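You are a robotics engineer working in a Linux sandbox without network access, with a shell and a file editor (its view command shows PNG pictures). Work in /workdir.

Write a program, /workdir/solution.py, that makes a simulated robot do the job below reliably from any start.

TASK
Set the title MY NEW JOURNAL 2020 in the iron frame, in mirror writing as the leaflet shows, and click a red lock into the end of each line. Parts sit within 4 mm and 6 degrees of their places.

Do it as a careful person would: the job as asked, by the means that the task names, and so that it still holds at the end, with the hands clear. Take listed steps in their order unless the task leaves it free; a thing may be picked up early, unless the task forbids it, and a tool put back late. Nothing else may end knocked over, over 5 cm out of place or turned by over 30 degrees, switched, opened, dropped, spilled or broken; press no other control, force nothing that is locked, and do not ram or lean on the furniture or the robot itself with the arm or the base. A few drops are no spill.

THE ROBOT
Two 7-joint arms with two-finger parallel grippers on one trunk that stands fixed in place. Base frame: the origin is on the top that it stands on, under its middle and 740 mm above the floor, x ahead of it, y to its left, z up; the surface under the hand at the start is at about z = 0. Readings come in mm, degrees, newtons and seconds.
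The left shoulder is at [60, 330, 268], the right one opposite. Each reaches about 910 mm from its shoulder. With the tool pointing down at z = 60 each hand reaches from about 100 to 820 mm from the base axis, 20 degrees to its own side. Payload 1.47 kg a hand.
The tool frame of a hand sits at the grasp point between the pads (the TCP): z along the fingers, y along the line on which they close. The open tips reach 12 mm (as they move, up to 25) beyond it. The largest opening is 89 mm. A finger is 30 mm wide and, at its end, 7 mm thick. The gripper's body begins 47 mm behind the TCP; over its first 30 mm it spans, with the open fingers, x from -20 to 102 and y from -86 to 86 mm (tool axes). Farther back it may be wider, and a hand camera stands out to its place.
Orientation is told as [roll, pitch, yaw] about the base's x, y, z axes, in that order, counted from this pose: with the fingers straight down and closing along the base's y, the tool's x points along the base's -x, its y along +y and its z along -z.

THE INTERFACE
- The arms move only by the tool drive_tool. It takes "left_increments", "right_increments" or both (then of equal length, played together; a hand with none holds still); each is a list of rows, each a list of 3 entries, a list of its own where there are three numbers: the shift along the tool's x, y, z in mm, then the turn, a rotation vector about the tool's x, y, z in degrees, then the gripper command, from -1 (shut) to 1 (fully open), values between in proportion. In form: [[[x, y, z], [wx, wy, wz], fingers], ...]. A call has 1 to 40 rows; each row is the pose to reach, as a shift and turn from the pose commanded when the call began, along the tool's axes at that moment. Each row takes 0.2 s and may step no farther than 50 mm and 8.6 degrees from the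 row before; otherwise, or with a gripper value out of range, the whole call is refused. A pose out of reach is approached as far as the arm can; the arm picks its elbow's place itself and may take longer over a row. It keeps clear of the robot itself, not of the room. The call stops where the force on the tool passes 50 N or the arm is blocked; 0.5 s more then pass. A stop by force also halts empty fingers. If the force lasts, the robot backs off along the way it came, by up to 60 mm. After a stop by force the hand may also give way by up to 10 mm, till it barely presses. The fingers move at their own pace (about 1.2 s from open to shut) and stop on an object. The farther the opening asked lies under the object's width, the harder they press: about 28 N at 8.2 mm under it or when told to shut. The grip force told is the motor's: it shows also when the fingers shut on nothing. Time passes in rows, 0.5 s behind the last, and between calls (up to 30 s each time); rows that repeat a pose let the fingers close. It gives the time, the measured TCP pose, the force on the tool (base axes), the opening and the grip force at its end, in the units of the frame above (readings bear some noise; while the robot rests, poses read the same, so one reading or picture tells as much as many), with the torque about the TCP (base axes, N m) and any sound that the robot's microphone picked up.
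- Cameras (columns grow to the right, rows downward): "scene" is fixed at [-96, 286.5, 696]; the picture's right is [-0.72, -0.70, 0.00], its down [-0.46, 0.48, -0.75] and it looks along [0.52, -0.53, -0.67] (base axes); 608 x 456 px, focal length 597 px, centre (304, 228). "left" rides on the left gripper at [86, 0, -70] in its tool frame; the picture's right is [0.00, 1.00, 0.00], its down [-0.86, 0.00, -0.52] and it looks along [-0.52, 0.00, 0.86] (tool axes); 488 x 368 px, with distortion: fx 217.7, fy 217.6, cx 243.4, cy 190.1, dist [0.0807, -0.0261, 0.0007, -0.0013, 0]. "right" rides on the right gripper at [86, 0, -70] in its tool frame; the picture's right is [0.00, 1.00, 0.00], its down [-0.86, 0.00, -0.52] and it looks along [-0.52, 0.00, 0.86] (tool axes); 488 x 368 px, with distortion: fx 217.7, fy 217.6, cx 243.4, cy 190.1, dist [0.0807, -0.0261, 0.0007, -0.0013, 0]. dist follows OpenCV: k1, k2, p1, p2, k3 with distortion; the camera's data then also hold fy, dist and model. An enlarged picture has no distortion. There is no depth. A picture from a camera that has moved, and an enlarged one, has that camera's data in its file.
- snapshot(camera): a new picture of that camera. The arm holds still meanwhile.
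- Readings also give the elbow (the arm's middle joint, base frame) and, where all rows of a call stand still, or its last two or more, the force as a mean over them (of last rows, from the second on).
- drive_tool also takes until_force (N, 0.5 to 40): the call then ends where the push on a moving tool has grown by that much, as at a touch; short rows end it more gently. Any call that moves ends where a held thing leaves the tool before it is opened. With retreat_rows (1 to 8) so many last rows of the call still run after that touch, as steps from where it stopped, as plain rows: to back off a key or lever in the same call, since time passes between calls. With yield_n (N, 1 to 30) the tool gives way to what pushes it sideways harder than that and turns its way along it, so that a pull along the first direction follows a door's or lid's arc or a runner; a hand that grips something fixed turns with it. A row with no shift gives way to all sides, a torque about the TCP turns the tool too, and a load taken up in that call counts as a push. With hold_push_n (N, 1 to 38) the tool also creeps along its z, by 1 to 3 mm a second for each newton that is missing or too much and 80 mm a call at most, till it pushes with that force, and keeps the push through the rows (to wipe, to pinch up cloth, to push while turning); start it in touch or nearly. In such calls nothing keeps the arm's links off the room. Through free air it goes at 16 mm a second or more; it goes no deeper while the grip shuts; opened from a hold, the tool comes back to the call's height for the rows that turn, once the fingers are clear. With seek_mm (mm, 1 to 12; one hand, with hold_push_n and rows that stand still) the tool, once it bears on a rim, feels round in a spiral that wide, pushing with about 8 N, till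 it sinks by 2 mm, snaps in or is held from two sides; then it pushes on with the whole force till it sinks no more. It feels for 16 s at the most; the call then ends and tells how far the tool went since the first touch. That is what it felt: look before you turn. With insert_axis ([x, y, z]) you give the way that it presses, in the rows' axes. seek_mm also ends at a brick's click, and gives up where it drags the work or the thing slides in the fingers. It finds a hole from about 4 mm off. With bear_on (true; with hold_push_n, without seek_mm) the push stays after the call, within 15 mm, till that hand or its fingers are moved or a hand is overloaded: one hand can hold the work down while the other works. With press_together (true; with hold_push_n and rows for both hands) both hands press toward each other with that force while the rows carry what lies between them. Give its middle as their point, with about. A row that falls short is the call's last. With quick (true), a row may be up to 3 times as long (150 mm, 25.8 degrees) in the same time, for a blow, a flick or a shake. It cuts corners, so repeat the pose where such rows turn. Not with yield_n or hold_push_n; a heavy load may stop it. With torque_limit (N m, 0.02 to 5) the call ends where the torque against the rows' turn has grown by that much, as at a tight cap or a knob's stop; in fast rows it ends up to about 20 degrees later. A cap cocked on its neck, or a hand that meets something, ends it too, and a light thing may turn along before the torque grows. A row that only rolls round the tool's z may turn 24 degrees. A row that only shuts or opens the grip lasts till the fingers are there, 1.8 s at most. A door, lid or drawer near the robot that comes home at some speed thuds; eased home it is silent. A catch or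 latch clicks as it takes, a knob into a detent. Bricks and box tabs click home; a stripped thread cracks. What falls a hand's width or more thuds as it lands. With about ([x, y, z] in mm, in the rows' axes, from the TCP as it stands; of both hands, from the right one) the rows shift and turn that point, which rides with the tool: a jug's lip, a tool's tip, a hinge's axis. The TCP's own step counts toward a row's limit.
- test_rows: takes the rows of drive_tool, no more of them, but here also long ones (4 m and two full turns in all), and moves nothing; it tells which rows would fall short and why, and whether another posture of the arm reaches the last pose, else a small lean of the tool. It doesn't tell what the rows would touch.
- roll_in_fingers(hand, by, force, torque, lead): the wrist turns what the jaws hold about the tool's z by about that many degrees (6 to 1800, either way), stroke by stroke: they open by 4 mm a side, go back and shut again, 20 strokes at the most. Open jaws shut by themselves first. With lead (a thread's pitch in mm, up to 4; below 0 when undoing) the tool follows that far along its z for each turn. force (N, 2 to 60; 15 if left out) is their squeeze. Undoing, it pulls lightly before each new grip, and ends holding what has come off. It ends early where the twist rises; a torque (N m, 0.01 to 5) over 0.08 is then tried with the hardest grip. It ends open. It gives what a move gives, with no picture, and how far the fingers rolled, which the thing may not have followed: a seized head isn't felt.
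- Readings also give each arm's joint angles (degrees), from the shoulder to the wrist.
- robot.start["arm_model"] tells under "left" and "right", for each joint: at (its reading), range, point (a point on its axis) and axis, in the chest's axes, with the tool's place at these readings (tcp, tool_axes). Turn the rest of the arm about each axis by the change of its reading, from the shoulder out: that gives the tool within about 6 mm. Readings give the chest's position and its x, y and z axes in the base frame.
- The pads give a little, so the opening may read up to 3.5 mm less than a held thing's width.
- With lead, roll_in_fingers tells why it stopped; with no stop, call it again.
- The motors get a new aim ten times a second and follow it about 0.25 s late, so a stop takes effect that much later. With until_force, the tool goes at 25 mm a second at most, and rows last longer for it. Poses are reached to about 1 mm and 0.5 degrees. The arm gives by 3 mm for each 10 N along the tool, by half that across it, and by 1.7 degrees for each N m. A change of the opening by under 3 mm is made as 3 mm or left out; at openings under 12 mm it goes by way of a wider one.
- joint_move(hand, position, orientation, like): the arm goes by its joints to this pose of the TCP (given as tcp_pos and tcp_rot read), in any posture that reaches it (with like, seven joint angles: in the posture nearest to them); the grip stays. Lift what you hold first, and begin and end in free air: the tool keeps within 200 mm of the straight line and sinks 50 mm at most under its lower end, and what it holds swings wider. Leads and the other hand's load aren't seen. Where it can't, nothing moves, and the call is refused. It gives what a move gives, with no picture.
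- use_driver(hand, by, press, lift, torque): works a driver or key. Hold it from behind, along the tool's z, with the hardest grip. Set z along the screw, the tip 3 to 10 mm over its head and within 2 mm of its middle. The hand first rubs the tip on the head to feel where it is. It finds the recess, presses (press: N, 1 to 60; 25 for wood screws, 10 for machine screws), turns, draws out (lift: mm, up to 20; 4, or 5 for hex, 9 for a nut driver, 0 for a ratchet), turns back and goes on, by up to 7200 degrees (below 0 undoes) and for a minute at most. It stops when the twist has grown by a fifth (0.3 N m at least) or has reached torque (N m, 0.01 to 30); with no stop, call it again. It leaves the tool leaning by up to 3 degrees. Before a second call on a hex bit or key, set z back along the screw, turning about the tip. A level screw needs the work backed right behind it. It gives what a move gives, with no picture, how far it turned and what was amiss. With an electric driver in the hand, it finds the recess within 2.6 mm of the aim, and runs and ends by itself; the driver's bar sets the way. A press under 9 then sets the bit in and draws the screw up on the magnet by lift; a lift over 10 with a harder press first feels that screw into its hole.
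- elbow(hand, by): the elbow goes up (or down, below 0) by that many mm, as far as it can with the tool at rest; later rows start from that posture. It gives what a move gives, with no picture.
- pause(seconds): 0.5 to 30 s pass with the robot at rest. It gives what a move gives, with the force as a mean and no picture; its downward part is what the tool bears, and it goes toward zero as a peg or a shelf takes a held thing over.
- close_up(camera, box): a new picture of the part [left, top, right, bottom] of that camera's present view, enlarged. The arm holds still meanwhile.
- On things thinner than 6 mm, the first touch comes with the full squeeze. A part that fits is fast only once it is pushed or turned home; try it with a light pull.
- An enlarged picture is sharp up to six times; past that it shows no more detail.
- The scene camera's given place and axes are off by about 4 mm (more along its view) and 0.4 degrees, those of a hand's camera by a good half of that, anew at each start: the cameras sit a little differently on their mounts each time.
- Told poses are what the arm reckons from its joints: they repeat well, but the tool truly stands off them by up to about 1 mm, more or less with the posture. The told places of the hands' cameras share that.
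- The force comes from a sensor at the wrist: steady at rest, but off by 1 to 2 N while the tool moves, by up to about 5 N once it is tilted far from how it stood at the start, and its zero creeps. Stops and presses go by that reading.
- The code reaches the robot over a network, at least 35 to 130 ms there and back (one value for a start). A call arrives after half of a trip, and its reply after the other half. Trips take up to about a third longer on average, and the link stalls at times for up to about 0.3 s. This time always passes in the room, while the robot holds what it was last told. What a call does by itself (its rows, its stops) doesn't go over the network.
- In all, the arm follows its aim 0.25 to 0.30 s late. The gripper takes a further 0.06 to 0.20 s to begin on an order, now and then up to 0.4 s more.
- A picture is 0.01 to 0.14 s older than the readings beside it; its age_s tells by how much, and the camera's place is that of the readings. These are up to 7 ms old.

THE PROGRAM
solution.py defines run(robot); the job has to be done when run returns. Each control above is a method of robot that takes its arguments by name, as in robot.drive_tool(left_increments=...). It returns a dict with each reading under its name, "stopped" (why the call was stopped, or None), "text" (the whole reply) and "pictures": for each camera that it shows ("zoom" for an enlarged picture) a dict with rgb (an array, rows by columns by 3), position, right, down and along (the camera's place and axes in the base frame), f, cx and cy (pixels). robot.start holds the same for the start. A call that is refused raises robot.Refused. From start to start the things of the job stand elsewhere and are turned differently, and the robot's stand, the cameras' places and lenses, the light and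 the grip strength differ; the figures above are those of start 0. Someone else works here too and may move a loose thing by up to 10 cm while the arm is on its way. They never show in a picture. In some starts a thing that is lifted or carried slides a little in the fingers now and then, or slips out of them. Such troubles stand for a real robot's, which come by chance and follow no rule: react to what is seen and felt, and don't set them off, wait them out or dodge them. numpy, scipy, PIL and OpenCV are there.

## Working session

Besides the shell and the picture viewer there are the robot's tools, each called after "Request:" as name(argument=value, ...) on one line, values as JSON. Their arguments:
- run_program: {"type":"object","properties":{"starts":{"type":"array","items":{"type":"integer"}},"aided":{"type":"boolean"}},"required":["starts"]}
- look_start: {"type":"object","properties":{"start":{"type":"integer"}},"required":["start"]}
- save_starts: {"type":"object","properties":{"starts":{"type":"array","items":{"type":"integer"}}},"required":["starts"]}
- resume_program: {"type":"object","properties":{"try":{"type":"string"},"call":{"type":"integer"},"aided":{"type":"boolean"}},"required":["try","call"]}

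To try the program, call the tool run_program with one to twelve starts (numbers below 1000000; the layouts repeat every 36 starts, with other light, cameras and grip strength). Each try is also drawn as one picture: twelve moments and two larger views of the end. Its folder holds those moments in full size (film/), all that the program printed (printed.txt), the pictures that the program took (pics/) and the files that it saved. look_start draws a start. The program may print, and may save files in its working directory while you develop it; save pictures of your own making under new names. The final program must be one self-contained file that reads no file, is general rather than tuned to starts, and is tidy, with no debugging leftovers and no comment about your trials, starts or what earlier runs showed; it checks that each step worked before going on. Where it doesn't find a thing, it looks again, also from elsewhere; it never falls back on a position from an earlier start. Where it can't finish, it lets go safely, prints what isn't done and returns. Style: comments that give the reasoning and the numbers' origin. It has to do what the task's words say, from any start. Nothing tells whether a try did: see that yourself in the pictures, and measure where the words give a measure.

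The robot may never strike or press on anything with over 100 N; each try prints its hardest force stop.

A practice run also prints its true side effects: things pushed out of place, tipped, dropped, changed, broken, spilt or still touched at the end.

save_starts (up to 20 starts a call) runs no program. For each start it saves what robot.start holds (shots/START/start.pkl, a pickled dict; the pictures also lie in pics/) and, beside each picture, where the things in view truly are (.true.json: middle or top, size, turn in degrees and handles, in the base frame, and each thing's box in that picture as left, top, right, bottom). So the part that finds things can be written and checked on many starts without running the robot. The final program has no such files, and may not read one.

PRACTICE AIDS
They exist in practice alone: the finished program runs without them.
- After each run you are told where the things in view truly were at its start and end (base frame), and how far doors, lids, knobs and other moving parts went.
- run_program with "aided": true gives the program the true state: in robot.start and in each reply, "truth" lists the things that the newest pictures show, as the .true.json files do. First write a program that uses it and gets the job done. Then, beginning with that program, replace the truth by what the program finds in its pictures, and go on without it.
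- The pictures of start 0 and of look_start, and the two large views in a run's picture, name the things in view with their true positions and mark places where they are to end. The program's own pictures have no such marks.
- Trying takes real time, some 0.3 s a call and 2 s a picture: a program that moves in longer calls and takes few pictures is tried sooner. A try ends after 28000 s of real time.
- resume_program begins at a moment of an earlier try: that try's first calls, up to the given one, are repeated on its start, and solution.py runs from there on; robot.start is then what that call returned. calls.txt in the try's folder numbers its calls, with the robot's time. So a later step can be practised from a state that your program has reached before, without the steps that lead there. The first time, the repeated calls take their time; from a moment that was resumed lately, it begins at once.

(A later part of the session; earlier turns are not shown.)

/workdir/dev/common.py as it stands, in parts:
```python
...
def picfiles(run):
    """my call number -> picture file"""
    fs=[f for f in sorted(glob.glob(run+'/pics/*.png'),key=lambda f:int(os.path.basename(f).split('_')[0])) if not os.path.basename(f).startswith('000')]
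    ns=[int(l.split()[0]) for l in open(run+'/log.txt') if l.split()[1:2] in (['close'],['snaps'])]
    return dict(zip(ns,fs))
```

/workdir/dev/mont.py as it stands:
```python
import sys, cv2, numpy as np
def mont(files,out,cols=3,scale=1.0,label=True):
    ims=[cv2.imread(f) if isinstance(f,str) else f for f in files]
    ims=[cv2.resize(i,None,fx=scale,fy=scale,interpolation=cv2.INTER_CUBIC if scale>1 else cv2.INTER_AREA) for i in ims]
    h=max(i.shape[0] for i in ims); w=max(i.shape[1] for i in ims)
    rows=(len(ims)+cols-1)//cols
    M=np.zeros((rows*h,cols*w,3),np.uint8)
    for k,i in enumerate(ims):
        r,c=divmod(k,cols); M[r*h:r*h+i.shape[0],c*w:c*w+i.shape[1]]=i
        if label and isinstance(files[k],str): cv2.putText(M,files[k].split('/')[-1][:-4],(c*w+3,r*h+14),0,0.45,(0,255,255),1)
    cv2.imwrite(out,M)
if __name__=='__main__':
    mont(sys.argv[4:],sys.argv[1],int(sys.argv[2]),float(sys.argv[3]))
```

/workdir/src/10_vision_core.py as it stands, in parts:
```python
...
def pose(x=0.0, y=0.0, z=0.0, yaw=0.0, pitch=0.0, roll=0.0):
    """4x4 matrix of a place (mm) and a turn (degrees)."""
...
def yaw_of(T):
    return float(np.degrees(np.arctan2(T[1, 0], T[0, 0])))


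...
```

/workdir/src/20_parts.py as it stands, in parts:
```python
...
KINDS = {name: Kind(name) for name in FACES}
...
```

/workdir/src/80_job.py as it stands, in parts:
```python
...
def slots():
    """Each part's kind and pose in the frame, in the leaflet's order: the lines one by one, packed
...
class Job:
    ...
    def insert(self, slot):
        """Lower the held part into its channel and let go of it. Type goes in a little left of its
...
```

Request:
run_program(starts=[134,123,110,117,28,29,30,31,32,33,34,35])

```text
start 134: the program ran to its end; ended at 1171 s after 804 calls; force stops 0; side effects: none; picture: runs/035_start134/film.png
truly, at the start (base frame, mm): iron type frame middle [354.0, -369.0, 9.0], turned -85.0 degrees; letter m block middle [201.0, -243.0, 12.0], turned 35.0 degrees; letter y block middle [417.0, -650.0, 12.0], turned 68.0 degrees; star block middle [123.0, -605.0, 12.0], turned -128.0 degrees; letter n block middle [365.0, -80.0, 12.0], turned 87.0 degrees; letter e block middle [255.0, -198.0, 12.0], turned 67.0 degrees; letter w block middle [341.0, -227.0, 12.0], turned 165.0 degrees; letter j block middle [148.0, -262.0, 12.0], turned -117.0 degrees; letter o block middle [239.0, -112.0, 12.0], turned -73.0 degrees; letter u block middle [112.0, -398.0, 12.0], turned -23.0 degrees; letter r block middle [103.0, -94.0, 12.0], turned -80.0 degrees; letter n block middle [576.0, -104.0, 12.0], turned -156.0 degrees; letter a block middle [91.0, -510.0, 12.0], turned -28.0 degrees; letter l block middle [285.0, -550.0, 12.0], turned -101.0 degrees; figure two block middle [475.0, -370.0, 12.0], turned -51.0 degrees; figure nought block middle [321.0, -664.0, 12.0], turned 157.0 degrees
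truly, at the end (base frame, mm): iron type frame middle [354.0, -369.0, 9.0], turned -85.0 degrees; letter m block middle [406.0, -429.0, 20.0], turned -85.0 degrees; letter y block middle [405.0, -407.0, 20.0], turned -85.0 degrees; star block middle [403.0, -386.0, 20.0], turned 95.0 degrees; letter n block middle [401.0, -365.0, 20.0], turned -85.0 degrees; letter e block middle [399.0, -346.0, 20.0], turned -85.0 degrees; letter w block middle [397.0, -322.0, 20.0], turned -85.0 degrees; letter j block middle [360.0, -439.0, 20.0], turned -85.0 degrees; letter o block middle [358.0, -420.0, 20.0], turned -85.0 degrees; letter u block middle [357.0, -399.0, 20.0], turned -85.0 degrees; letter r block middle [355.0, -379.0, 20.0], turned -85.0 degrees; letter n block middle [353.0, -358.0, 20.0], turned -85.0 degrees; letter a block middle [351.0, -338.0, 20.0], turned -85.0 degrees; letter l block middle [349.0, -318.0, 20.0], turned -85.0 degrees; figure two block middle [311.0, -419.0, 20.0], turned -85.0 degrees; figure nought block middle [305.0, -346.0, 20.0], turned 95.0 degrees
Setback with # at 954 s: the part slipped out of the fingers.

start 123: the program ran to its end; ended at 1213 s after 783 calls; force stops 0; side effects: none; picture: runs/035_start123/film.png
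truly, at the start (base frame, mm): iron type frame middle [319.0, -318.0, 9.0], turned -90.0 degrees; letter m block middle [361.0, -130.0, 12.0], turned -7.0 degrees; letter y block middle [78.0, -229.0, 12.0], turned 87.0 degrees; letter n block middle [170.0, -365.0, 12.0], turned 106.0 degrees; letter e block middle [445.0, -118.0, 12.0], turned 174.0 degrees; letter w block middle [435.0, -301.0, 12.0], turned 147.0 degrees; letter j block middle [435.0, -418.0, 12.0], turned -92.0 degrees; letter o block middle [197.0, -150.0, 12.0], turned -94.0 degrees; letter r block middle [253.0, -167.0, 12.0], turned -141.0 degrees; letter n block middle [185.0, -22.0, 12.0], turned -49.0 degrees; letter a block middle [255.0, -571.0, 12.0], turned 101.0 degrees; figure nought block middle [333.0, -477.0, 12.0], turned -41.0 degrees; figure two block middle [189.0, -218.0, 12.0], turned 65.0 degrees; figure nought block middle [439.0, -626.0, 12.0], turned 168.0 degrees; red line lock middle [315.0, -166.0, 10.0], turned 38.0 degrees; red line lock middle [247.0, -28.0, 10.0], turned -12.0 degrees
truly, at the end (base frame, mm): iron type frame middle [319.0, -318.0, 9.0], turned -90.0 degrees; letter m block middle [366.0, -382.0, 20.0], turned -90.0 degrees; letter y block middle [366.0, -360.0, 20.0], turned -90.0 degrees; star block middle [366.0, -339.0, 20.0], turned -90.0 degrees; letter n block middle [366.0, -318.0, 20.0], turned -90.0 degrees; letter e block middle [366.0, -299.0, 20.0], turned -90.0 degrees; letter w block middle [366.0, -275.0, 20.0], turned -90.0 degrees; letter j block middle [319.0, -387.0, 20.0], turned -90.0 degrees; letter o block middle [319.0, -368.0, 20.0], turned -90.0 degrees; letter u block middle [319.0, -348.0, 20.0], turned -90.0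 degrees; letter r block middle [319.0, -327.0, 20.0], turned -90.0 degrees; letter n block middle [319.0, -307.0, 20.0], turned 90.0 degrees; letter a block middle [319.0, -286.0, 20.0], turned -90.0 degrees; letter l block middle [319.0, -267.0, 20.0], turned -90.0 degrees; figure two block middle [272.0, -315.0, 20.0], turned -90.0 degrees; figure nought block middle [272.0, -340.0, 20.0], turned -90.0 degrees

start 110: the program ran to its end; ended at 1362 s after 944 calls; force stops 0; side effects: none; picture: runs/035_start110/film.png
truly, at the start (base frame, mm): iron type frame middle [325.0, -120.0, 9.0], turned -90.0 degrees; letter m block middle [228.0, -342.0, 12.0], turned -78.0 degrees; star block middle [267.0, -432.0, 12.0], turned -113.0 degrees; letter n block middle [440.0, -22.0, 12.0], turned -133.0 degrees; letter e block middle [328.0, 39.0, 12.0], turned -101.0 degrees; letter w block middle [490.0, -383.0, 12.0], turned 120.0 degrees; letter j block middle [198.0, -83.0, 12.0], turned -169.0 degrees; letter u block middle [264.0, -275.0, 12.0], turned -26.0 degrees; letter r block middle [438.0, -165.0, 12.0], turned 58.0 degrees; letter n block middle [432.0, 176.0, 12.0], turned -58.0 degrees; letter a block middle [434.0, -385.0, 12.0], turned 6.0 degrees; letter l block middle [332.0, -264.0, 12.0], turned -110.0 degrees; figure two block middle [208.0, -212.0, 12.0], turned 109.0 degrees; figure nought block middle [391.0, -301.0, 12.0], turned 106.0 degrees; figure two block middle [212.0, -150.0, 12.0], turned 16.0 degrees; figure nought block middle [325.0, -336.0, 12.0], turned 45.0 degrees
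truly, at the end (base frame, mm): iron type frame middle [325.0, -120.0, 9.0], turned -90.0 degrees; letter m block middle [372.0, -184.0, 20.0], turned -90.0 degrees; letter y block middle [372.0, -162.0, 20.0], turned -90.0 degrees; star block middle [372.0, -141.0, 20.0], turned -90.0 degrees; letter n block middle [372.0, -121.0, 20.0], turned 90.0 degrees; letter e block middle [372.0, -101.0, 20.0], turned -90.0 degrees; letter w block middle [372.0, -76.0, 20.0], turned -90.0 degrees; letter j block middle [325.0, -190.0, 20.0], turned -90.0 degrees; letter o block middle [325.0, -171.0, 20.0], turned 90.0 degrees; letter u block middle [325.0, -150.0, 20.0], turned -90.0 degrees; letter r block middle [325.0, -130.0, 20.0], turned -90.0 degrees; letter n block middle [325.0, -109.0, 20.0], turned 90.0 degrees; letter a block middle [325.0, -89.0, 20.0], turned -90.0 degrees; letter l block middle [325.0, -69.0, 20.0], turned -90.0 degrees; figure two block middle [278.0, -166.0, 20.0], turned -90.0 degrees; figure nought block middle [278.0, -142.0, 20.0], turned 90.0 degrees

start 117: the program ran to its end; ended at 1180 s after 805 calls; force stops 0; side effects: none; picture: runs/035_start117/film.png
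truly, at the start (base frame, mm): iron type frame middle [341.0, -129.0, 9.0], turned -90.0 degrees; letter m block middle [398.0, 184.0, 12.0], turned -11.0 degrees; letter y block middle [216.0, 29.0, 12.0], turned -112.0 degrees; star block middle [263.0, -402.0, 12.0], turned -160.0 degrees; letter n block middle [311.0, 56.0, 12.0], turned -143.0 degrees; letter e block middle [183.0, -69.0, 12.0], turned -170.0 degrees; letter j block middle [183.0, -263.0, 12.0], turned -1.0 degrees; letter o block middle [116.0, -60.0, 12.0], turned -175.0 degrees; letter u block middle [443.0, -309.0, 12.0], turned 72.0 degrees; letter r block middle [235.0, 136.0, 12.0], turned 105.0 degrees; letter n block middle [392.0, 124.0, 12.0], turned 100.0 degrees; letter a block middle [513.0, -363.0, 12.0], turned 0.0 degrees; letter l block middle [334.0, -388.0, 12.0], turned 0.0 degrees; figure two block middle [455.0, -426.0, 12.0], turned -96.0 degrees; figure nought block middle [343.0, -305.0, 12.0], turned 136.0 degrees; figure two block middle [134.0, 186.0, 12.0], turned -151.0 degrees
truly, at the end (base frame, mm): iron type frame middle [341.0, -129.0, 9.0], turned -90.0 degrees; letter m block middle [388.0, -193.0, 20.0], turned -90.0 degrees; letter y block middle [388.0, -171.0, 20.0], turned -90.0 degrees; star block middle [388.0, -150.0, 20.0], turned 90.0 degrees; letter n block middle [388.0, -130.0, 20.0], turned 90.0 degrees; letter e block middle [388.0, -110.0, 20.0], turned -90.0 degrees; letter w block middle [388.0, -86.0, 20.0], turned -90.0 degrees; letter j block middle [341.0, -199.0, 20.0], turned -90.0 degrees; letter o block middle [341.0, -180.0, 20.0], turned -90.0 degrees; letter u block middle [341.0, -159.0, 20.0], turned -90.0 degrees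; letter r block middle [341.0, -139.0, 20.0], turned -90.0 degrees; letter n block middle [341.0, -118.0, 20.0], turned -90.0 degrees; letter a block middle [341.0, -98.0, 20.0], turned -90.0 degrees; letter l block middle [342.0, -78.0, 20.0], turned -90.0 degrees; figure two block middle [294.0, -175.0, 20.0], turned -90.0 degrees; figure nought block middle [294.0, -151.0, 20.0], turned -90.0 degrees
Setback with 0 at 915 s: the part slipped out of the fingers.

start 28: the program ran to its end; ended at 1117 s after 772 calls; force stops 0; side effects: none; picture: runs/035_start28/film.png
truly, at the start (base frame, mm): iron type frame middle [347.0, -126.0, 9.0], turned 163.0 degrees; letter m block middle [522.0, 154.0, 12.0], turned -42.0 degrees; letter y block middle [317.0, -362.0, 12.0], turned -14.0 degrees; star block middle [112.0, -260.0, 12.0], turned 22.0 degrees; letter n block middle [239.0, 11.0, 12.0], turned 25.0 degrees; letter e block middle [209.0, 178.0, 12.0], turned 20.0 degrees; letter w block middle [254.0, -282.0, 12.0], turned -144.0 degrees; letter j block middle [115.0, -90.0, 12.0], turned 40.0 degrees; letter o block middle [120.0, 81.0, 12.0], turned -63.0 degrees; letter u block middle [443.0, -385.0, 12.0], turned -94.0 degrees; letter r block middle [45.0, 72.0, 12.0], turned -107.0 degrees; letter n block middle [432.0, 82.0, 12.0], turned 39.0 degrees; letter a block middle [362.0, -307.0, 12.0], turned -4.0 degrees; letter l block middle [279.0, -442.0, 12.0], turned 110.0 degrees; figure two block middle [195.0, -163.0, 12.0], turned -47.0 degrees; figure nought block middle [388.0, -364.0, 12.0], turned -125.0 degrees
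truly, at the end (base frame, mm): iron type frame middle [347.0, -126.0, 9.0], turned 163.0 degrees; letter m block middle [272.0, -152.0, 20.0], turned 163.0 degrees; letter y block middle [293.0, -159.0, 20.0], turned 163.0 degrees; star block middle [313.0, -165.0, 20.0], turned -17.0 degrees; letter n block middle [333.0, -171.0, 20.0], turned 163.0 degrees; letter e block middle [351.0, -176.0, 20.0], turned 163.0 degrees; letter w block middle [375.0, -183.0, 20.0], turned 163.0 degrees; letter j block middle [280.0, -106.0, 20.0], turned 163.0 degrees; letter o block middle [298.0, -111.0, 20.0], turned 163.0 degrees; letter u block middle [318.0, -117.0, 20.0], turned 163.0 degrees; letter r block middle [338.0, -123.0, 20.0], turned 163.0 degrees; letter n block middle [357.0, -129.0, 20.0], turned -17.0 degrees; letter a block middle [377.0, -135.0, 20.0], turned 163.0 degrees; letter l block middle [396.0, -140.0, 20.0], turned 163.0 degrees; figure two block middle [363.0, -81.0, 20.0], turned 163.0 degrees; figure nought block middle [386.0, -88.0, 20.0], turned -17.0 degrees
Setback with * at 232 s: it has been moved.

start 29: the program ran to its end; ended at 1111 s after 764 calls; force stops 0; side effects: none; picture: runs/035_start29/film.png
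truly, at the start (base frame, mm): iron type frame middle [322.0, -110.0, 9.0], turned -89.0 degrees; letter m block middle [48.0, -121.0, 12.0], turned 104.0 degrees; letter y block middle [326.0, -317.0, 12.0], turned 49.0 degrees; star block middle [399.0, -387.0, 12.0], turned -91.0 degrees; letter n block middle [175.0, 56.0, 12.0], turned -62.0 degrees; letter e block middle [406.0, 176.0, 12.0], turned -27.0 degrees; letter j block middle [283.0, 158.0, 12.0], turned 98.0 degrees; letter o block middle [191.0, -21.0, 12.0], turned -88.0 degrees; letter u block middle [395.0, -339.0, 12.0], turned -70.0 degrees; letter r block middle [195.0, -164.0, 12.0], turned -86.0 degrees; letter n block middle [206.0, 144.0, 12.0], turned 22.0 degrees; letter a block middle [292.0, -387.0, 12.0], turned 49.0 degrees; letter l block middle [85.0, -210.0, 12.0], turned 101.0 degrees; figure two block middle [556.0, -354.0, 12.0], turned 48.0 degrees; figure nought block middle [269.0, -256.0, 12.0], turned -45.0 degrees; figure two block middle [389.0, 83.0, 12.0], turned 153.0 degrees
truly, at the end (base frame, mm): iron type frame middle [322.0, -110.0, 9.0], turned -89.0 degrees; letter m block middle [370.0, -174.0, 20.0], turned -89.0 degrees; letter y block middle [370.0, -152.0, 20.0], turned -89.0 degrees; star block middle [369.0, -131.0, 20.0], turned 91.0 degrees; letter n block middle [369.0, -110.0, 20.0], turned 91.0 degrees; letter e block middle [369.0, -91.0, 20.0], turned -89.0 degrees; letter w block middle [368.0, -67.0, 20.0], turned -89.0 degrees; letter j block middle [323.0, -180.0, 20.0], turned -89.0 degrees; letter o block middle [323.0, -161.0, 20.0], turned 91.0 degrees; letter u block middle [322.0, -140.0, 20.0], turned -89.0 degrees; letter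 r block middle [322.0, -120.0, 20.0], turned -89.0 degrees; letter n block middle [322.0, -100.0, 20.0], turned -89.0 degrees; letter a block middle [321.0, -79.0, 20.0], turned -89.0 degrees; letter l block middle [321.0, -59.0, 20.0], turned -89.0 degrees; figure two block middle [275.0, -109.0, 20.0], turned -89.0 degrees; figure nought block middle [275.0, -133.0, 20.0], turned 91.0 degrees
Setback with W at 371 s: it has been moved.
Setback with J at 412 s: it is no longer where it was seen.
Setback with # at 1046 s: it has been moved.

start 30: the program ran to its end; ended at 1077 s after 737 calls; force stops 0; side effects: none; picture: runs/035_start30/film.png
truly, at the start (base frame, mm): iron type frame middle [369.0, -194.0, 9.0], turned -173.0 degrees; letter m block middle [415.0, 9.0, 12.0], turned 73.0 degrees; letter y block middle [436.0, -63.0, 12.0], turned 30.0 degrees; star block middle [184.0, -86.0, 12.0], turned 146.0 degrees; letter n block middle [281.0, 41.0, 12.0], turned 16.0 degrees; letter w block middle [568.0, -469.0, 12.0], turned 167.0 degrees; letter j block middle [175.0, -262.0, 12.0], turned 127.0 degrees; letter o block middle [364.0, 67.0, 12.0], turned 115.0 degrees; letter u block middle [421.0, -414.0, 12.0], turned -83.0 degrees; letter r block middle [85.0, -148.0, 12.0], turned 27.0 degrees; letter n block middle [204.0, -185.0, 12.0], turned -157.0 degrees; letter a block middle [174.0, -323.0, 12.0], turned -55.0 degrees; letter l block middle [487.0, -433.0, 12.0], turned 120.0 degrees; figure two block middle [290.0, -423.0, 12.0], turned 3.0 degrees; figure nought block middle [382.0, -354.0, 12.0], turned 34.0 degrees; figure two block middle [98.0, -54.0, 12.0], turned -62.0 degrees
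truly, at the end (base frame, mm): iron type frame middle [369.0, -194.0, 9.0], turned -173.0 degrees; letter m block middle [311.0, -248.0, 20.0], turned -173.0 degrees; letter y block middle [332.0, -245.0, 20.0], turned -173.0 degrees; star block middle [353.0, -243.0, 20.0], turned -173.0 degrees; letter n block middle [374.0, -240.0, 20.0], turned -174.0 degrees; letter e block middle [393.0, -239.0, 20.0], turned -174.0 degrees; letter w block middle [417.0, -235.0, 20.0], turned -174.0 degrees; letter j block middle [300.0, -202.0, 20.0], turned -173.0 degrees; letter o block middle [319.0, -199.0, 20.0], turned -173.0 degrees; letter u block middle [339.0, -197.0, 20.0], turned -173.0 degrees; letter r block middle [359.0, -195.0, 20.0], turned -173.0 degrees; letter n block middle [380.0, -192.0, 20.0], turned -173.0 degrees; letter a block middle [400.0, -190.0, 20.0], turned -173.0 degrees; letter l block middle [420.0, -188.0, 20.0], turned -173.0 degrees; figure two block middle [318.0, -153.0, 20.0], turned -173.0 degrees; figure nought block middle [342.0, -150.0, 20.0], turned -173.0 degrees

start 31: the program ran to its end; ended at 1137 s after 780 calls; force stops 0; side effects: none; picture: runs/035_start31/film.png
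truly, at the start (base frame, mm): iron type frame middle [325.0, -120.0, 9.0], turned -90.0 degrees; letter m block middle [417.0, 86.0, 12.0], turned 79.0 degrees; letter y block middle [440.0, -251.0, 12.0], turned -111.0 degrees; star block middle [238.0, -289.0, 12.0], turned -33.0 degrees; letter n block middle [439.0, -129.0, 12.0], turned 177.0 degrees; letter e block middle [426.0, 164.0, 12.0], turned 26.0 degrees; letter w block middle [152.0, -232.0, 12.0], turned 82.0 degrees; letter j block middle [190.0, 96.0, 12.0], turned -8.0 degrees; letter o block middle [176.0, -111.0, 12.0], turned 120.0 degrees; letter u block middle [424.0, -415.0, 12.0], turned 67.0 degrees; letter r block middle [209.0, -35.0, 12.0], turned -85.0 degrees; letter n block middle [137.0, 136.0, 12.0], turned -105.0 degrees; letter a block middle [376.0, -312.0, 12.0], turned 38.0 degrees; letter l block middle [46.0, -200.0, 12.0], turned 18.0 degrees; figure two block middle [118.0, -136.0, 12.0], turned -123.0 degrees; figure nought block middle [358.0, -406.0, 12.0], turned 53.0 degrees
truly, at the end (base frame, mm): iron type frame middle [325.0, -120.0, 9.0], turned -90.0 degrees; letter m block middle [372.0, -184.0, 20.0], turned -90.0 degrees; letter y block middle [372.0, -162.0, 20.0], turned -90.0 degrees; star block middle [372.0, -141.0, 20.0], turned 90.0 degrees; letter n block middle [372.0, -121.0, 20.0], turned 90.0 degrees; letter e block middle [372.0, -101.0, 20.0], turned -90.0 degrees; letter w block middle [372.0, -77.0, 20.0], turned -90.0 degrees; letter j block middle [325.0, -190.0, 20.0], turned -90.0 degrees; letter o block middle [325.0, -171.0, 20.0], turned -90.0 degrees; letter u block middle [325.0, -150.0, 20.0], turned -90.0 degrees; letter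 r block middle [325.0, -130.0, 20.0], turned -90.0 degrees; letter n block middle [325.0, -109.0, 20.0], turned 90.0 degrees; letter a block middle [325.0, -89.0, 20.0], turned -90.0 degrees; letter l block middle [325.0, -69.0, 20.0], turned -90.0 degrees; figure two block middle [278.0, -117.0, 20.0], turned -90.0 degrees; figure nought block middle [278.0, -142.0, 20.0], turned -90.0 degrees
Setback with # at 1010 s: the part slipped out of the fingers.

start 32: the program ran to its end; ended at 1083 s after 763 calls; force stops 0; side effects: none; picture: runs/035_start32/film.png
truly, at the start (base frame, mm): iron type frame middle [373.0, -260.0, 9.0], turned -90.0 degrees; letter m block middle [423.0, -34.0, 12.0], turned 55.0 degrees; letter y block middle [150.0, -428.0, 12.0], turned -172.0 degrees; star block middle [237.0, -204.0, 12.0], turned -161.0 degrees; letter n block middle [267.0, 40.0, 12.0], turned -89.0 degrees; letter e block middle [486.0, -162.0, 12.0], turned -28.0 degrees; letter w block middle [418.0, -469.0, 12.0], turned -130.0 degrees; letter j block middle [492.0, -338.0, 12.0], turned -133.0 degrees; letter o block middle [172.0, -191.0, 12.0], turned 86.0 degrees; letter r block middle [420.0, -96.0, 12.0], turned -109.0 degrees; letter n block middle [215.0, 18.0, 12.0], turned 109.0 degrees; letter a block middle [362.0, -433.0, 12.0], turned -4.0 degrees; letter l block middle [214.0, -277.0, 12.0], turned -12.0 degrees; figure two block middle [244.0, -445.0, 12.0], turned 92.0 degrees; figure nought block middle [527.0, -556.0, 12.0], turned 53.0 degrees; figure two block middle [225.0, -87.0, 12.0], turned 153.0 degrees
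truly, at the end (base frame, mm): iron type frame middle [373.0, -260.0, 9.0], turned -90.0 degrees; letter m block middle [420.0, -324.0, 20.0], turned -90.0 degrees; letter y block middle [420.0, -302.0, 20.0], turned -90.0 degrees; star block middle [420.0, -281.0, 20.0], turned -90.0 degrees; letter n block middle [420.0, -260.0, 20.0], turned 90.0 degrees; letter e block middle [420.0, -241.0, 20.0], turned -90.0 degrees; letter w block middle [420.0, -217.0, 20.0], turned -90.0 degrees; letter j block middle [373.0, -329.0, 20.0], turned -90.0 degrees; letter o block middle [373.0, -310.0, 20.0], turned 90.0 degrees; letter u block middle [373.0, -290.0, 20.0], turned -90.0 degrees; letter r block middle [373.0, -269.0, 20.0], turned -90.0 degrees; letter n block middle [373.0, -249.0, 20.0], turned -90.0 degrees; letter a block middle [373.0, -228.0, 20.0], turned -90.0 degrees; letter l block middle [373.0, -208.0, 20.0], turned -90.0 degrees; figure two block middle [326.0, -306.0, 20.0], turned -90.0 degrees; figure nought block middle [326.0, -233.0, 20.0], turned -90.0 degrees
Setback with M at 98 s: it is no longer where it was seen.

start 33: the program ran to its end; ended at 1106 s after 766 calls; force stops 0; side effects: none; picture: runs/035_start33/film.png
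truly, at the start (base frame, mm): iron type frame middle [378.0, -111.0, 9.0], turned -92.0 degrees; letter m block middle [207.0, 159.0, 12.0], turned -85.0 degrees; letter y block middle [306.0, -352.0, 12.0], turned 122.0 degrees; star block middle [137.0, -89.0, 12.0], turned -9.0 degrees; letter n block middle [601.0, 142.0, 12.0], turned -169.0 degrees; letter e block middle [250.0, 27.0, 12.0], turned -86.0 degrees; letter w block middle [252.0, -262.0, 12.0], turned 109.0 degrees; letter j block middle [464.0, -247.0, 12.0], turned 111.0 degrees; letter o block middle [241.0, -76.0, 12.0], turned 77.0 degrees; letter u block middle [512.0, -394.0, 12.0], turned -78.0 degrees; letter r block middle [200.0, -15.0, 12.0], turned -63.0 degrees; letter n block middle [304.0, 127.0, 12.0], turned -173.0 degrees; letter a block middle [311.0, -274.0, 12.0], turned 163.0 degrees; letter l block middle [185.0, -113.0, 12.0], turned -90.0 degrees; figure two block middle [232.0, -395.0, 12.0], turned 81.0 degrees; figure nought block middle [359.0, -358.0, 12.0], turned -13.0 degrees
truly, at the end (base frame, mm): iron type frame middle [378.0, -111.0, 9.0], turned -92.0 degrees; letter m block middle [422.0, -176.0, 20.0], turned -92.0 degrees; letter y block middle [423.0, -155.0, 20.0], turned -92.0 degrees; star block middle [424.0, -134.0, 20.0], turned 88.0 degrees; letter n block middle [379.0, -100.0, 20.0], turned -92.0 degrees; letter e block middle [426.0, -94.0, 20.0], turned -92.0 degrees; letter w block middle [427.0, -70.0, 20.0], turned -92.0 degrees; letter j block middle [375.0, -180.0, 20.0], turned -92.0 degrees; letter o block middle [376.0, -161.0, 20.0], turned -92.0 degrees; letter u block middle [377.0, -141.0, 20.0], turned -92.0 degrees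; letter r block middle [378.0, -120.0, 20.0], turned -92.0 degrees; letter n block middle [425.0, -113.0, 20.0], turned 88.0 degrees; letter a block middle [379.0, -79.0, 20.0], turned -92.0 degrees; letter l block middle [380.0, -60.0, 20.0], turned -92.0 degrees; figure two block middle [331.0, -106.0, 20.0], turned -92.0 degrees; figure nought block middle [332.0, -82.0, 20.0], turned 88.0 degrees
Setback with Y at 150 s: the part slipped out of the fingers.

start 34: the program ran to its end; ended at 1066 s after 711 calls; force stops 0; side effects: none; picture: runs/035_start34/film.png
truly, at the start (base frame, mm): iron type frame middle [358.0, -175.0, 9.0], turned -84.0 degrees; letter m block middle [232.0, -170.0, 12.0], turned -41.0 degrees; letter y block middle [590.0, -467.0, 12.0], turned -141.0 degrees; star block middle [325.0, -475.0, 12.0], turned 18.0 degrees; letter n block middle [142.0, -45.0, 12.0], turned -143.0 degrees; letter e block middle [325.0, 128.0, 12.0], turned 56.0 degrees; letter w block middle [78.0, -120.0, 12.0], turned 96.0 degrees; letter j block middle [370.0, -339.0, 12.0], turned -90.0 degrees; letter o block middle [283.0, -345.0, 12.0], turned -10.0 degrees; letter u block middle [436.0, -371.0, 12.0], turned 169.0 degrees; letter r block middle [203.0, -5.0, 12.0], turned 65.0 degrees; letter n block middle [440.0, 134.0, 12.0], turned 61.0 degrees; letter a block middle [226.0, -258.0, 12.0], turned -148.0 degrees; letter l block middle [455.0, -491.0, 12.0], turned 162.0 degrees; figure two block middle [188.0, -314.0, 12.0], turned 127.0 degrees; figure nought block middle [475.0, -95.0, 12.0], turned -109.0 degrees
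truly, at the end (base frame, mm): iron type frame middle [358.0, -175.0, 9.0], turned -84.0 degrees; letter m block middle [412.0, -234.0, 20.0], turned -84.0 degrees; letter y block middle [409.0, -213.0, 20.0], turned -84.0 degrees; star block middle [407.0, -192.0, 20.0], turned 96.0 degrees; letter n block middle [405.0, -171.0, 20.0], turned -84.0 degrees; letter e block middle [403.0, -152.0, 20.0], turned -84.0 degrees; letter w block middle [401.0, -128.0, 20.0], turned -84.0 degrees; letter j block middle [365.0, -245.0, 20.0], turned -84.0 degrees; letter o block middle [364.0, -226.0, 20.0], turned 96.0 degrees; letter u block middle [361.0, -205.0, 20.0], turned -84.0 degrees; letter r block middle [359.0, -185.0, 20.0], turned -84.0 degrees; letter n block middle [357.0, -165.0, 20.0], turned -84.0 degrees; letter a block middle [355.0, -144.0, 20.0], turned -84.0 degrees; letter l block middle [353.0, -125.0, 20.0], turned -84.0 degrees; figure two block middle [311.0, -178.0, 20.0], turned -84.0 degrees; figure nought block middle [313.0, -202.0, 20.0], turned 96.0 degrees
Setback with Y at 130 s: the fingers closed to 0 mm, not on it.
Setback with Y at 134 s: it is no longer where it was seen.

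start 35: the program ran to its end; ended at 1193 s after 785 calls; force stops 0; side effects: none; picture: runs/035_start35/film.png
truly, at the start (base frame, mm): iron type frame middle [335.0, -120.0, 9.0], turned -89.0 degrees; letter m block middle [210.0, 179.0, 12.0], turned -149.0 degrees; letter y block middle [307.0, -369.0, 12.0], turned -74.0 degrees; star block middle [199.0, -91.0, 12.0], turned 131.0 degrees; letter n block middle [121.0, -68.0, 12.0], turned 100.0 degrees; letter e block middle [137.0, -3.0, 12.0], turned -20.0 degrees; letter w block middle [78.0, -219.0, 12.0], turned 76.0 degrees; letter j block middle [190.0, -149.0, 12.0], turned 41.0 degrees; letter o block middle [219.0, 32.0, 12.0], turned -95.0 degrees; letter u block middle [154.0, -209.0, 12.0], turned -179.0 degrees; letter r block middle [210.0, 93.0, 12.0], turned 32.0 degrees; letter n block middle [140.0, 155.0, 12.0], turned 32.0 degrees; letter a block middle [444.0, -143.0, 12.0], turned 156.0 degrees; letter l block middle [471.0, -426.0, 12.0], turned 139.0 degrees; figure two block middle [470.0, -339.0, 12.0], turned 1.0 degrees; figure nought block middle [291.0, -307.0, 12.0], turned -19.0 degrees
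truly, at the end (base frame, mm): iron type frame middle [335.0, -120.0, 9.0], turned -89.0 degrees; letter m block middle [383.0, -183.0, 20.0], turned -89.0 degrees; letter y block middle [382.0, -161.0, 20.0], turned -89.0 degrees; star block middle [382.0, -140.0, 20.0], turned 91.0 degrees; letter n block middle [382.0, -119.0, 20.0], turned -89.0 degrees; letter e block middle [381.0, -100.0, 20.0], turned -89.0 degrees; letter w block middle [381.0, -76.0, 20.0], turned -89.0 degrees; letter j block middle [336.0, -189.0, 20.0], turned -89.0 degrees; letter o block middle [336.0, -170.0, 20.0], turned 91.0 degrees; letter u block middle [335.0, -150.0, 20.0], turned -89.0 degrees; letter r block middle [335.0, -129.0, 20.0], turned -89.0 degrees; letter n block middle [335.0, -109.0, 20.0], turned 91.0 degrees; letter a block middle [334.0, -88.0, 20.0], turned -89.0 degrees; letter l block middle [334.0, -68.0, 20.0], turned -89.0 degrees; figure two block middle [289.0, -167.0, 20.0], turned -89.0 degrees; figure nought block middle [287.0, -93.0, 20.0], turned 91.0 degrees
```

```bash
cd /workdir; cat dev/ends.py; python3 dev/ends.py 035; cmp solution.py dev/solution_035.py && echo same; cat runs/035_start28/printed.txt; ls runs/035_start28
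```

```text
import sys,glob; sys.path.insert(0,'/workdir/dev')
from common import *
ims=[]
for d in sorted(glob.glob('/workdir/runs/%s_start*'%sys.argv[1])):
    f=sorted(glob.glob(d+'/pics/*.png'),key=lambda p:int(p.split('/')[-1].split('_')[0]))[-1]
    im=cv2.imread(f); cv2.putText(im,d.split('start')[1],(4,20),0,.7,(0,255,255),2); ims.append(im)
mont(ims,'/workdir/v/a.png',4,1)
same
Setback with * at 232 s: it has been moved.
calls.txt
film
film.png
pics
printed.txt
solution.py
```

View /workdir/v/a.png

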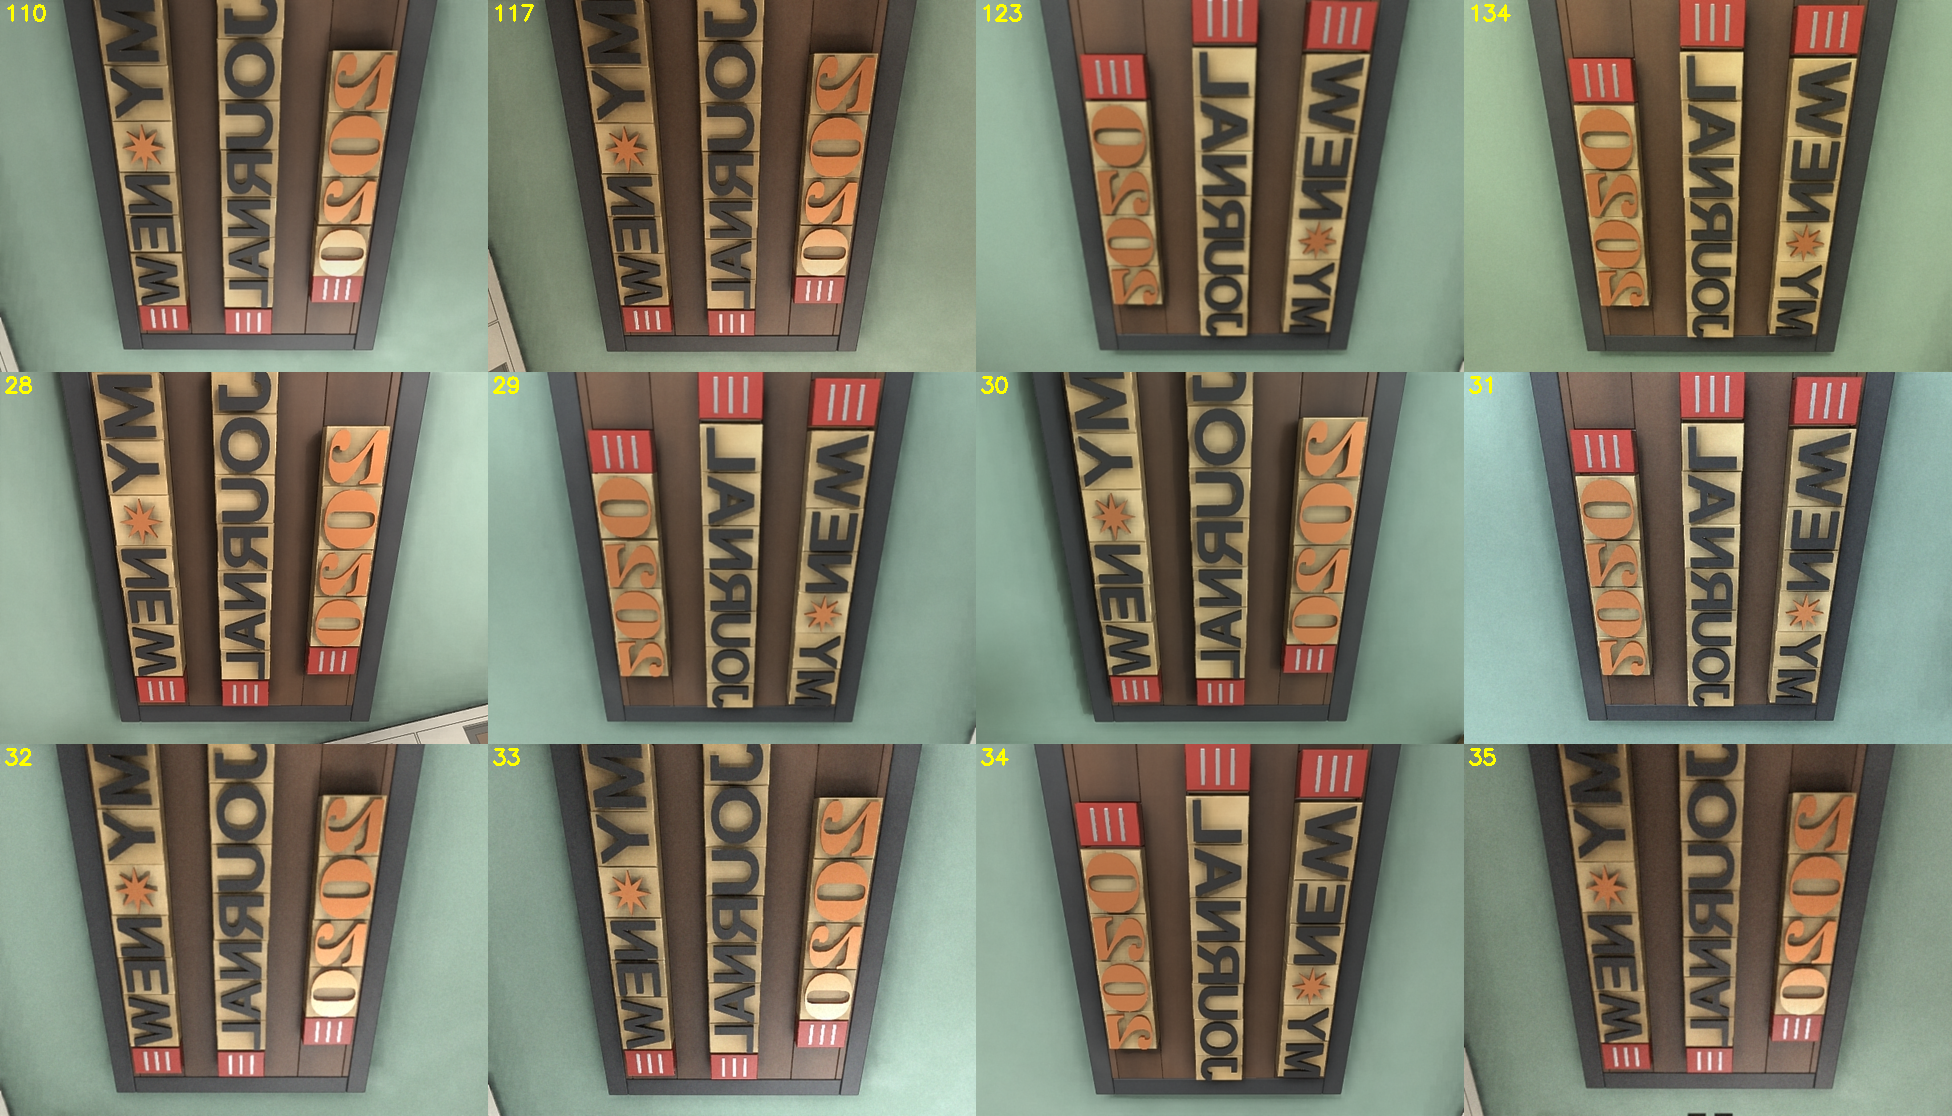

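```bash
cd /workdir && cat > dev/t_final.py <<'E'
import sys,glob,re; sys.path.insert(0,'/workdir/dev')
from t_grips import *
D={134:"354,-369,-85 406,-429,-85 405,-407,-85 403,-386,95 401,-365,-85 399,-346,-85 397,-322,-85 360,-439,-85 358,-420,-85 357,-399,-85 355,-379,-85 353,-358,-85 351,-338,-85 349,-318,-85 311,-419,-85 305,-346,95",
123:"319,-318,-90 366,-382,-90 366,-360,-90 366,-339,-90 366,-318,-90 366,-299,-90 366,-275,-90 319,-387,-90 319,-368,-90 319,-348,-90 319,-327,-90 319,-307,90 319,-286,-90 319,-267,-90 272,-315,-90 272,-340,-90",
110:"325,-120,-90 372,-184,-90 372,-162,-90 372,-141,-90 372,-121,90 372,-101,-90 372,-76,-90 325,-190,-90 325,-171,90 325,-150,-90 325,-130,-90 325,-109,90 325,-89,-90 325,-69,-90 278,-166,-90 278,-142,90",
117:"341,-129,-90 388,-193,-90 388,-171,-90 388,-150,90 388,-130,90 388,-110,-90 388,-86,-90 341,-199,-90 341,-180,-90 341,-159,-90 341,-139,-90 341,-118,-90 341,-98,-90 342,-78,-90 294,-175,-90 294,-151,-90",
28:"347,-126,163 272,-152,163 293,-159,163 313,-165,-17 333,-171,163 351,-176,163 375,-183,163 280,-106,163 298,-111,163 318,-117,163 338,-123,163 357,-129,-17 377,-135,163 396,-140,163 363,-81,163 386,-88,-17",
29:"322,-110,-89 370,-174,-89 370,-152,-89 369,-131,91 369,-110,91 369,-91,-89 368,-67,-89 323,-180,-89 323,-161,91 322,-140,-89 322,-120,-89 322,-100,-89 321,-79,-89 321,-59,-89 275,-109,-89 275,-133,91",
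30:"369,-194,-173 311,-248,-173 332,-245,-173 353,-243,-173 374,-240,-174 393,-239,-174 417,-235,-174 300,-202,-173 319,-199,-173 339,-197,-173 359,-195,-173 380,-192,-173 400,-190,-173 420,-188,-173 318,-153,-173 342,-150,-173",
31:"325,-120,-90 372,-184,-90 372,-162,-90 372,-141,90 372,-121,90 372,-101,-90 372,-77,-90 325,-190,-90 325,-171,-90 325,-150,-90 325,-130,-90 325,-109,90 325,-89,-90 325,-69,-90 278,-117,-90 278,-142,-90",
32:"373,-260,-90 420,-324,-90 420,-302,-90 420,-281,-90 420,-260,90 420,-241,-90 420,-217,-90 373,-329,-90 373,-310,90 373,-290,-90 373,-269,-90 373,-249,-90 373,-228,-90 373,-208,-90 326,-306,-90 326,-233,-90",
33:"378,-111,-92 422,-176,-92 423,-155,-92 424,-134,88 379,-100,-92 426,-94,-92 427,-70,-92 375,-180,-92 376,-161,-92 377,-141,-92 378,-120,-92 425,-113,88 379,-79,-92 380,-60,-92 331,-106,-92 332,-82,88",
34:"358,-175,-84 412,-234,-84 409,-213,-84 407,-192,96 405,-171,-84 403,-152,-84 401,-128,-84 365,-245,-84 364,-226,96 361,-205,-84 359,-185,-84 357,-165,-84 355,-144,-84 353,-125,-84 311,-178,-84 313,-202,96",
35:"335,-120,-89 383,-183,-89 382,-161,-89 382,-140,91 382,-119,-89 381,-100,-89 381,-76,-89 336,-189,-89 336,-170,91 335,-150,-89 335,-129,-89 335,-109,91 334,-88,-89 334,-68,-89 289,-167,-89 287,-93,91"}
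for s,t in D.items():
    F,*P=[tuple(map(float,w.split(','))) for w in t.split()]; F=pose(F[0],F[1],0,F[2]); d=[];a=[]
    for n,(x,y,yaw) in zip("MY*NEWJOURNAL20",P):
        d.append(min(np.hypot(*((F@S)[:2,3]-(x,y))) for k,S in slots() if k.name==n)); per=KINDS[n].period
        a.append(abs((yaw-yaw_of(F)+per/2)%per-per/2))
    seq=''.join({'drive_tool':'d','pause':'p','close_up':'c','snapshot':'s','joint_move':'j','test_rows':'t'}.get(l.split()[-1],'?') for l in open(f'runs/035_start{s}/calls.txt') if l[0].isdigit())
    print(s,'worst %.1f mm %.0f deg'%(max(d),max(a)),'drives after each lock touch',[len(m) for m in re.findall(r'cd{2,3}p(d+)',seq)][-4:])
E
python3 dev/t_final.py; awk '$2>112 && $2<150' runs/035_start34/calls.txt | tr '\n' ';'; ls runs/035_start34/pics/*.png | sed -n '30,75p' | xargs -n1 basename | tr '\n' ' '
```

```text
134 worst 1.5 mm 0 deg drives after each lock touch [7, 7, 6]
123 worst 1.6 mm 0 deg drives after each lock touch [6, 6, 6]
110 worst 2.1 mm 0 deg drives after each lock touch [9, 7, 6]
117 worst 1.4 mm 0 deg drives after each lock touch [7, 8, 8]
28 worst 1.7 mm 0 deg drives after each lock touch [6, 9, 8]
29 worst 0.9 mm 0 deg drives after each lock touch [9, 7, 8]
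30 worst 1.7 mm 1 deg drives after each lock touch [6, 7, 6]
31 worst 1.4 mm 0 deg drives after each lock touch [9, 7, 6]
32 worst 1.8 mm 0 deg drives after each lock touch [9, 8, 5]
33 worst 1.5 mm 0 deg drives after each lock touch [10, 9, 6]
34 worst 0.8 mm 0 deg drives after each lock touch [9, 6, 7]
35 worst 1.9 mm 0 deg drives after each lock touch [9, 6, 7]
86 114.1 s drive_tool;87 118.5 s joint_move;88 120.6 s joint_move;89 120.7 s test_rows;90 121.8 s pause;91 121.9 s close_up;92 122.9 s drive_tool;93 126.8 s drive_tool;94 128.2 s drive_tool;95 129.7 s drive_tool;96 130.9 s drive_tool;97 133.2 s joint_move;98 133.3 s test_rows;99 134.4 s pause;100 134.5 s close_up;101 137.6 s joint_move;102 138.7 s pause;103 138.8 s snapshot;104 140.0 s pause;105 140.1 s close_up;106 142.2 s drive_tool;107 144.0 s joint_move;108 144.1 s test_rows;109 145.2 s pause;110 145.3 s close_up;111 146.3 s drive_tool;074_zoom.png 080_zoom.png 089_zoom.png 091_right.png 103_zoom.png 110_zoom.png 121_zoom.png 124_right.png 126_zoom.png 132_zoom.png 141_zoom.png 143_right.png 154_zoom.png 160_zoom.png 177_zoom.png 185_zoom.png 187_right.png 199_zoom.png 204_zoom.png 212_zoom.png 214_right.png 226_zoom.png 232_zoom.png 240_zoom.png 242_right.png 253_zoom.png 258_zoom.png 275_zoom.png 282_zoom.png 284_right.png 295_zoom.png 301_zoom.png 308_zoom.png 310_right.png 323_zoom.png 328_zoom.png 336_zoom.png 338_right.png 348_zoom.png 353_zoom.png 360_zoom.png 362_right.png 373_zoom.png 378_zoom.png 386_zoom.png 388_right.png 
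```

View /workdir/runs/035_start34/film.png

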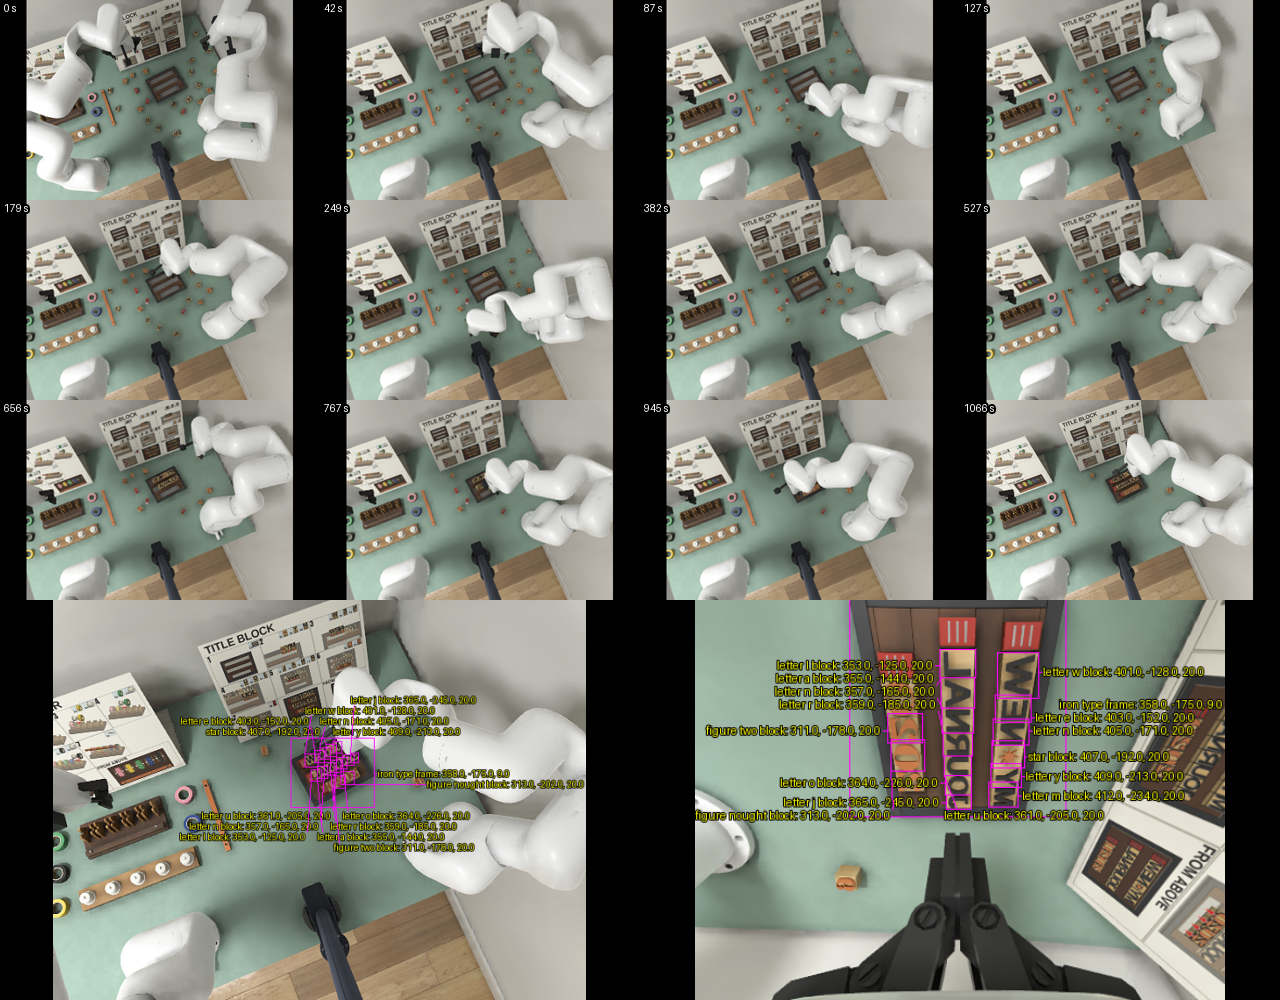

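```bash
cd /workdir && python3 - <<'E'
import sys; sys.path.insert(0,'dev')
from common import *
P=picfiles('/workdir/runs/035_start34'); ims=[]
for n in (91,100,103,105):
    n=max(k for k in P if k<=n); im=cv2.imread(P[n]); cv2.putText(im,str(n),(4,16),0,.55,(0,255,255),1); ims.append(im)
mont(ims,'v/a.png',4,1)
E
cmp solution.py dev/solution_035.py && echo unchanged; grep -n -i -E "start [0-9]|trial|earlier run|debug|TODO|layout" solution.py
```

```text
unchanged
1393:        todo = sorted((place for place in lumps(view, self.table_colour, self.solids(self.frame))
1396:        while todo and self.lacking(ALL_PARTS):
1397:            group = [place for place in todo if np.linalg.norm(place - todo[0]) < 75]
1400:            rest = [place for place in todo if not any(np.linalg.norm(place - other) < 15 for other in shown)]
1401:            todo = rest if len(rest) < len(todo) else rest[1:]
1921:    job, todo = Job(robot), slots()
1924:        while todo:
1925:            job.set_part(*todo[0])
1926:            del todo[0]
1930:        print(f"Stopped: {trouble}. Not set:", *(kind.name for kind, _ in todo))
Traceback (most recent call last):
  File "<stdin>", line 3, in <module>
  File "/workdir/dev/common.py", line 22, in picfiles
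    ns=[int(l.split()[0]) for l in open(run+'/log.txt') if l.split()[1:2] in (['close'],['snaps'])]
                                   ~~~~^^^^^^^^^^^^^^^^
FileNotFoundError: [Errno 2] No such file or directory: '/workdir/runs/035_start34/log.txt'
```

View /workdir/v/a.png

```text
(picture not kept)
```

```bash
cd /workdir && python3 - <<'E'
import sys,glob; sys.path.insert(0,'dev')
from common import *
R='runs/035_start34/'
ns=[int(l.split()[0]) for l in open(R+'calls.txt') if l.split()[-1] in('close_up','snapshot')]
fs=[f for f in sorted(glob.glob(R+'pics/*.png'),key=lambda p:int(p.split('/')[-1].split('_')[0])) if '/000_' not in f]
print(len(ns),len(fs)); P=dict(zip(ns,fs)); ims=[]
for n in (91,100,103,105):
    im=cv2.imread(P[n]); cv2.putText(im,str(n),(4,16),0,.55,(0,255,255),1); ims.append(im)
mont(ims,'v/b.png',4,1)
E
```

```text
118 118
```

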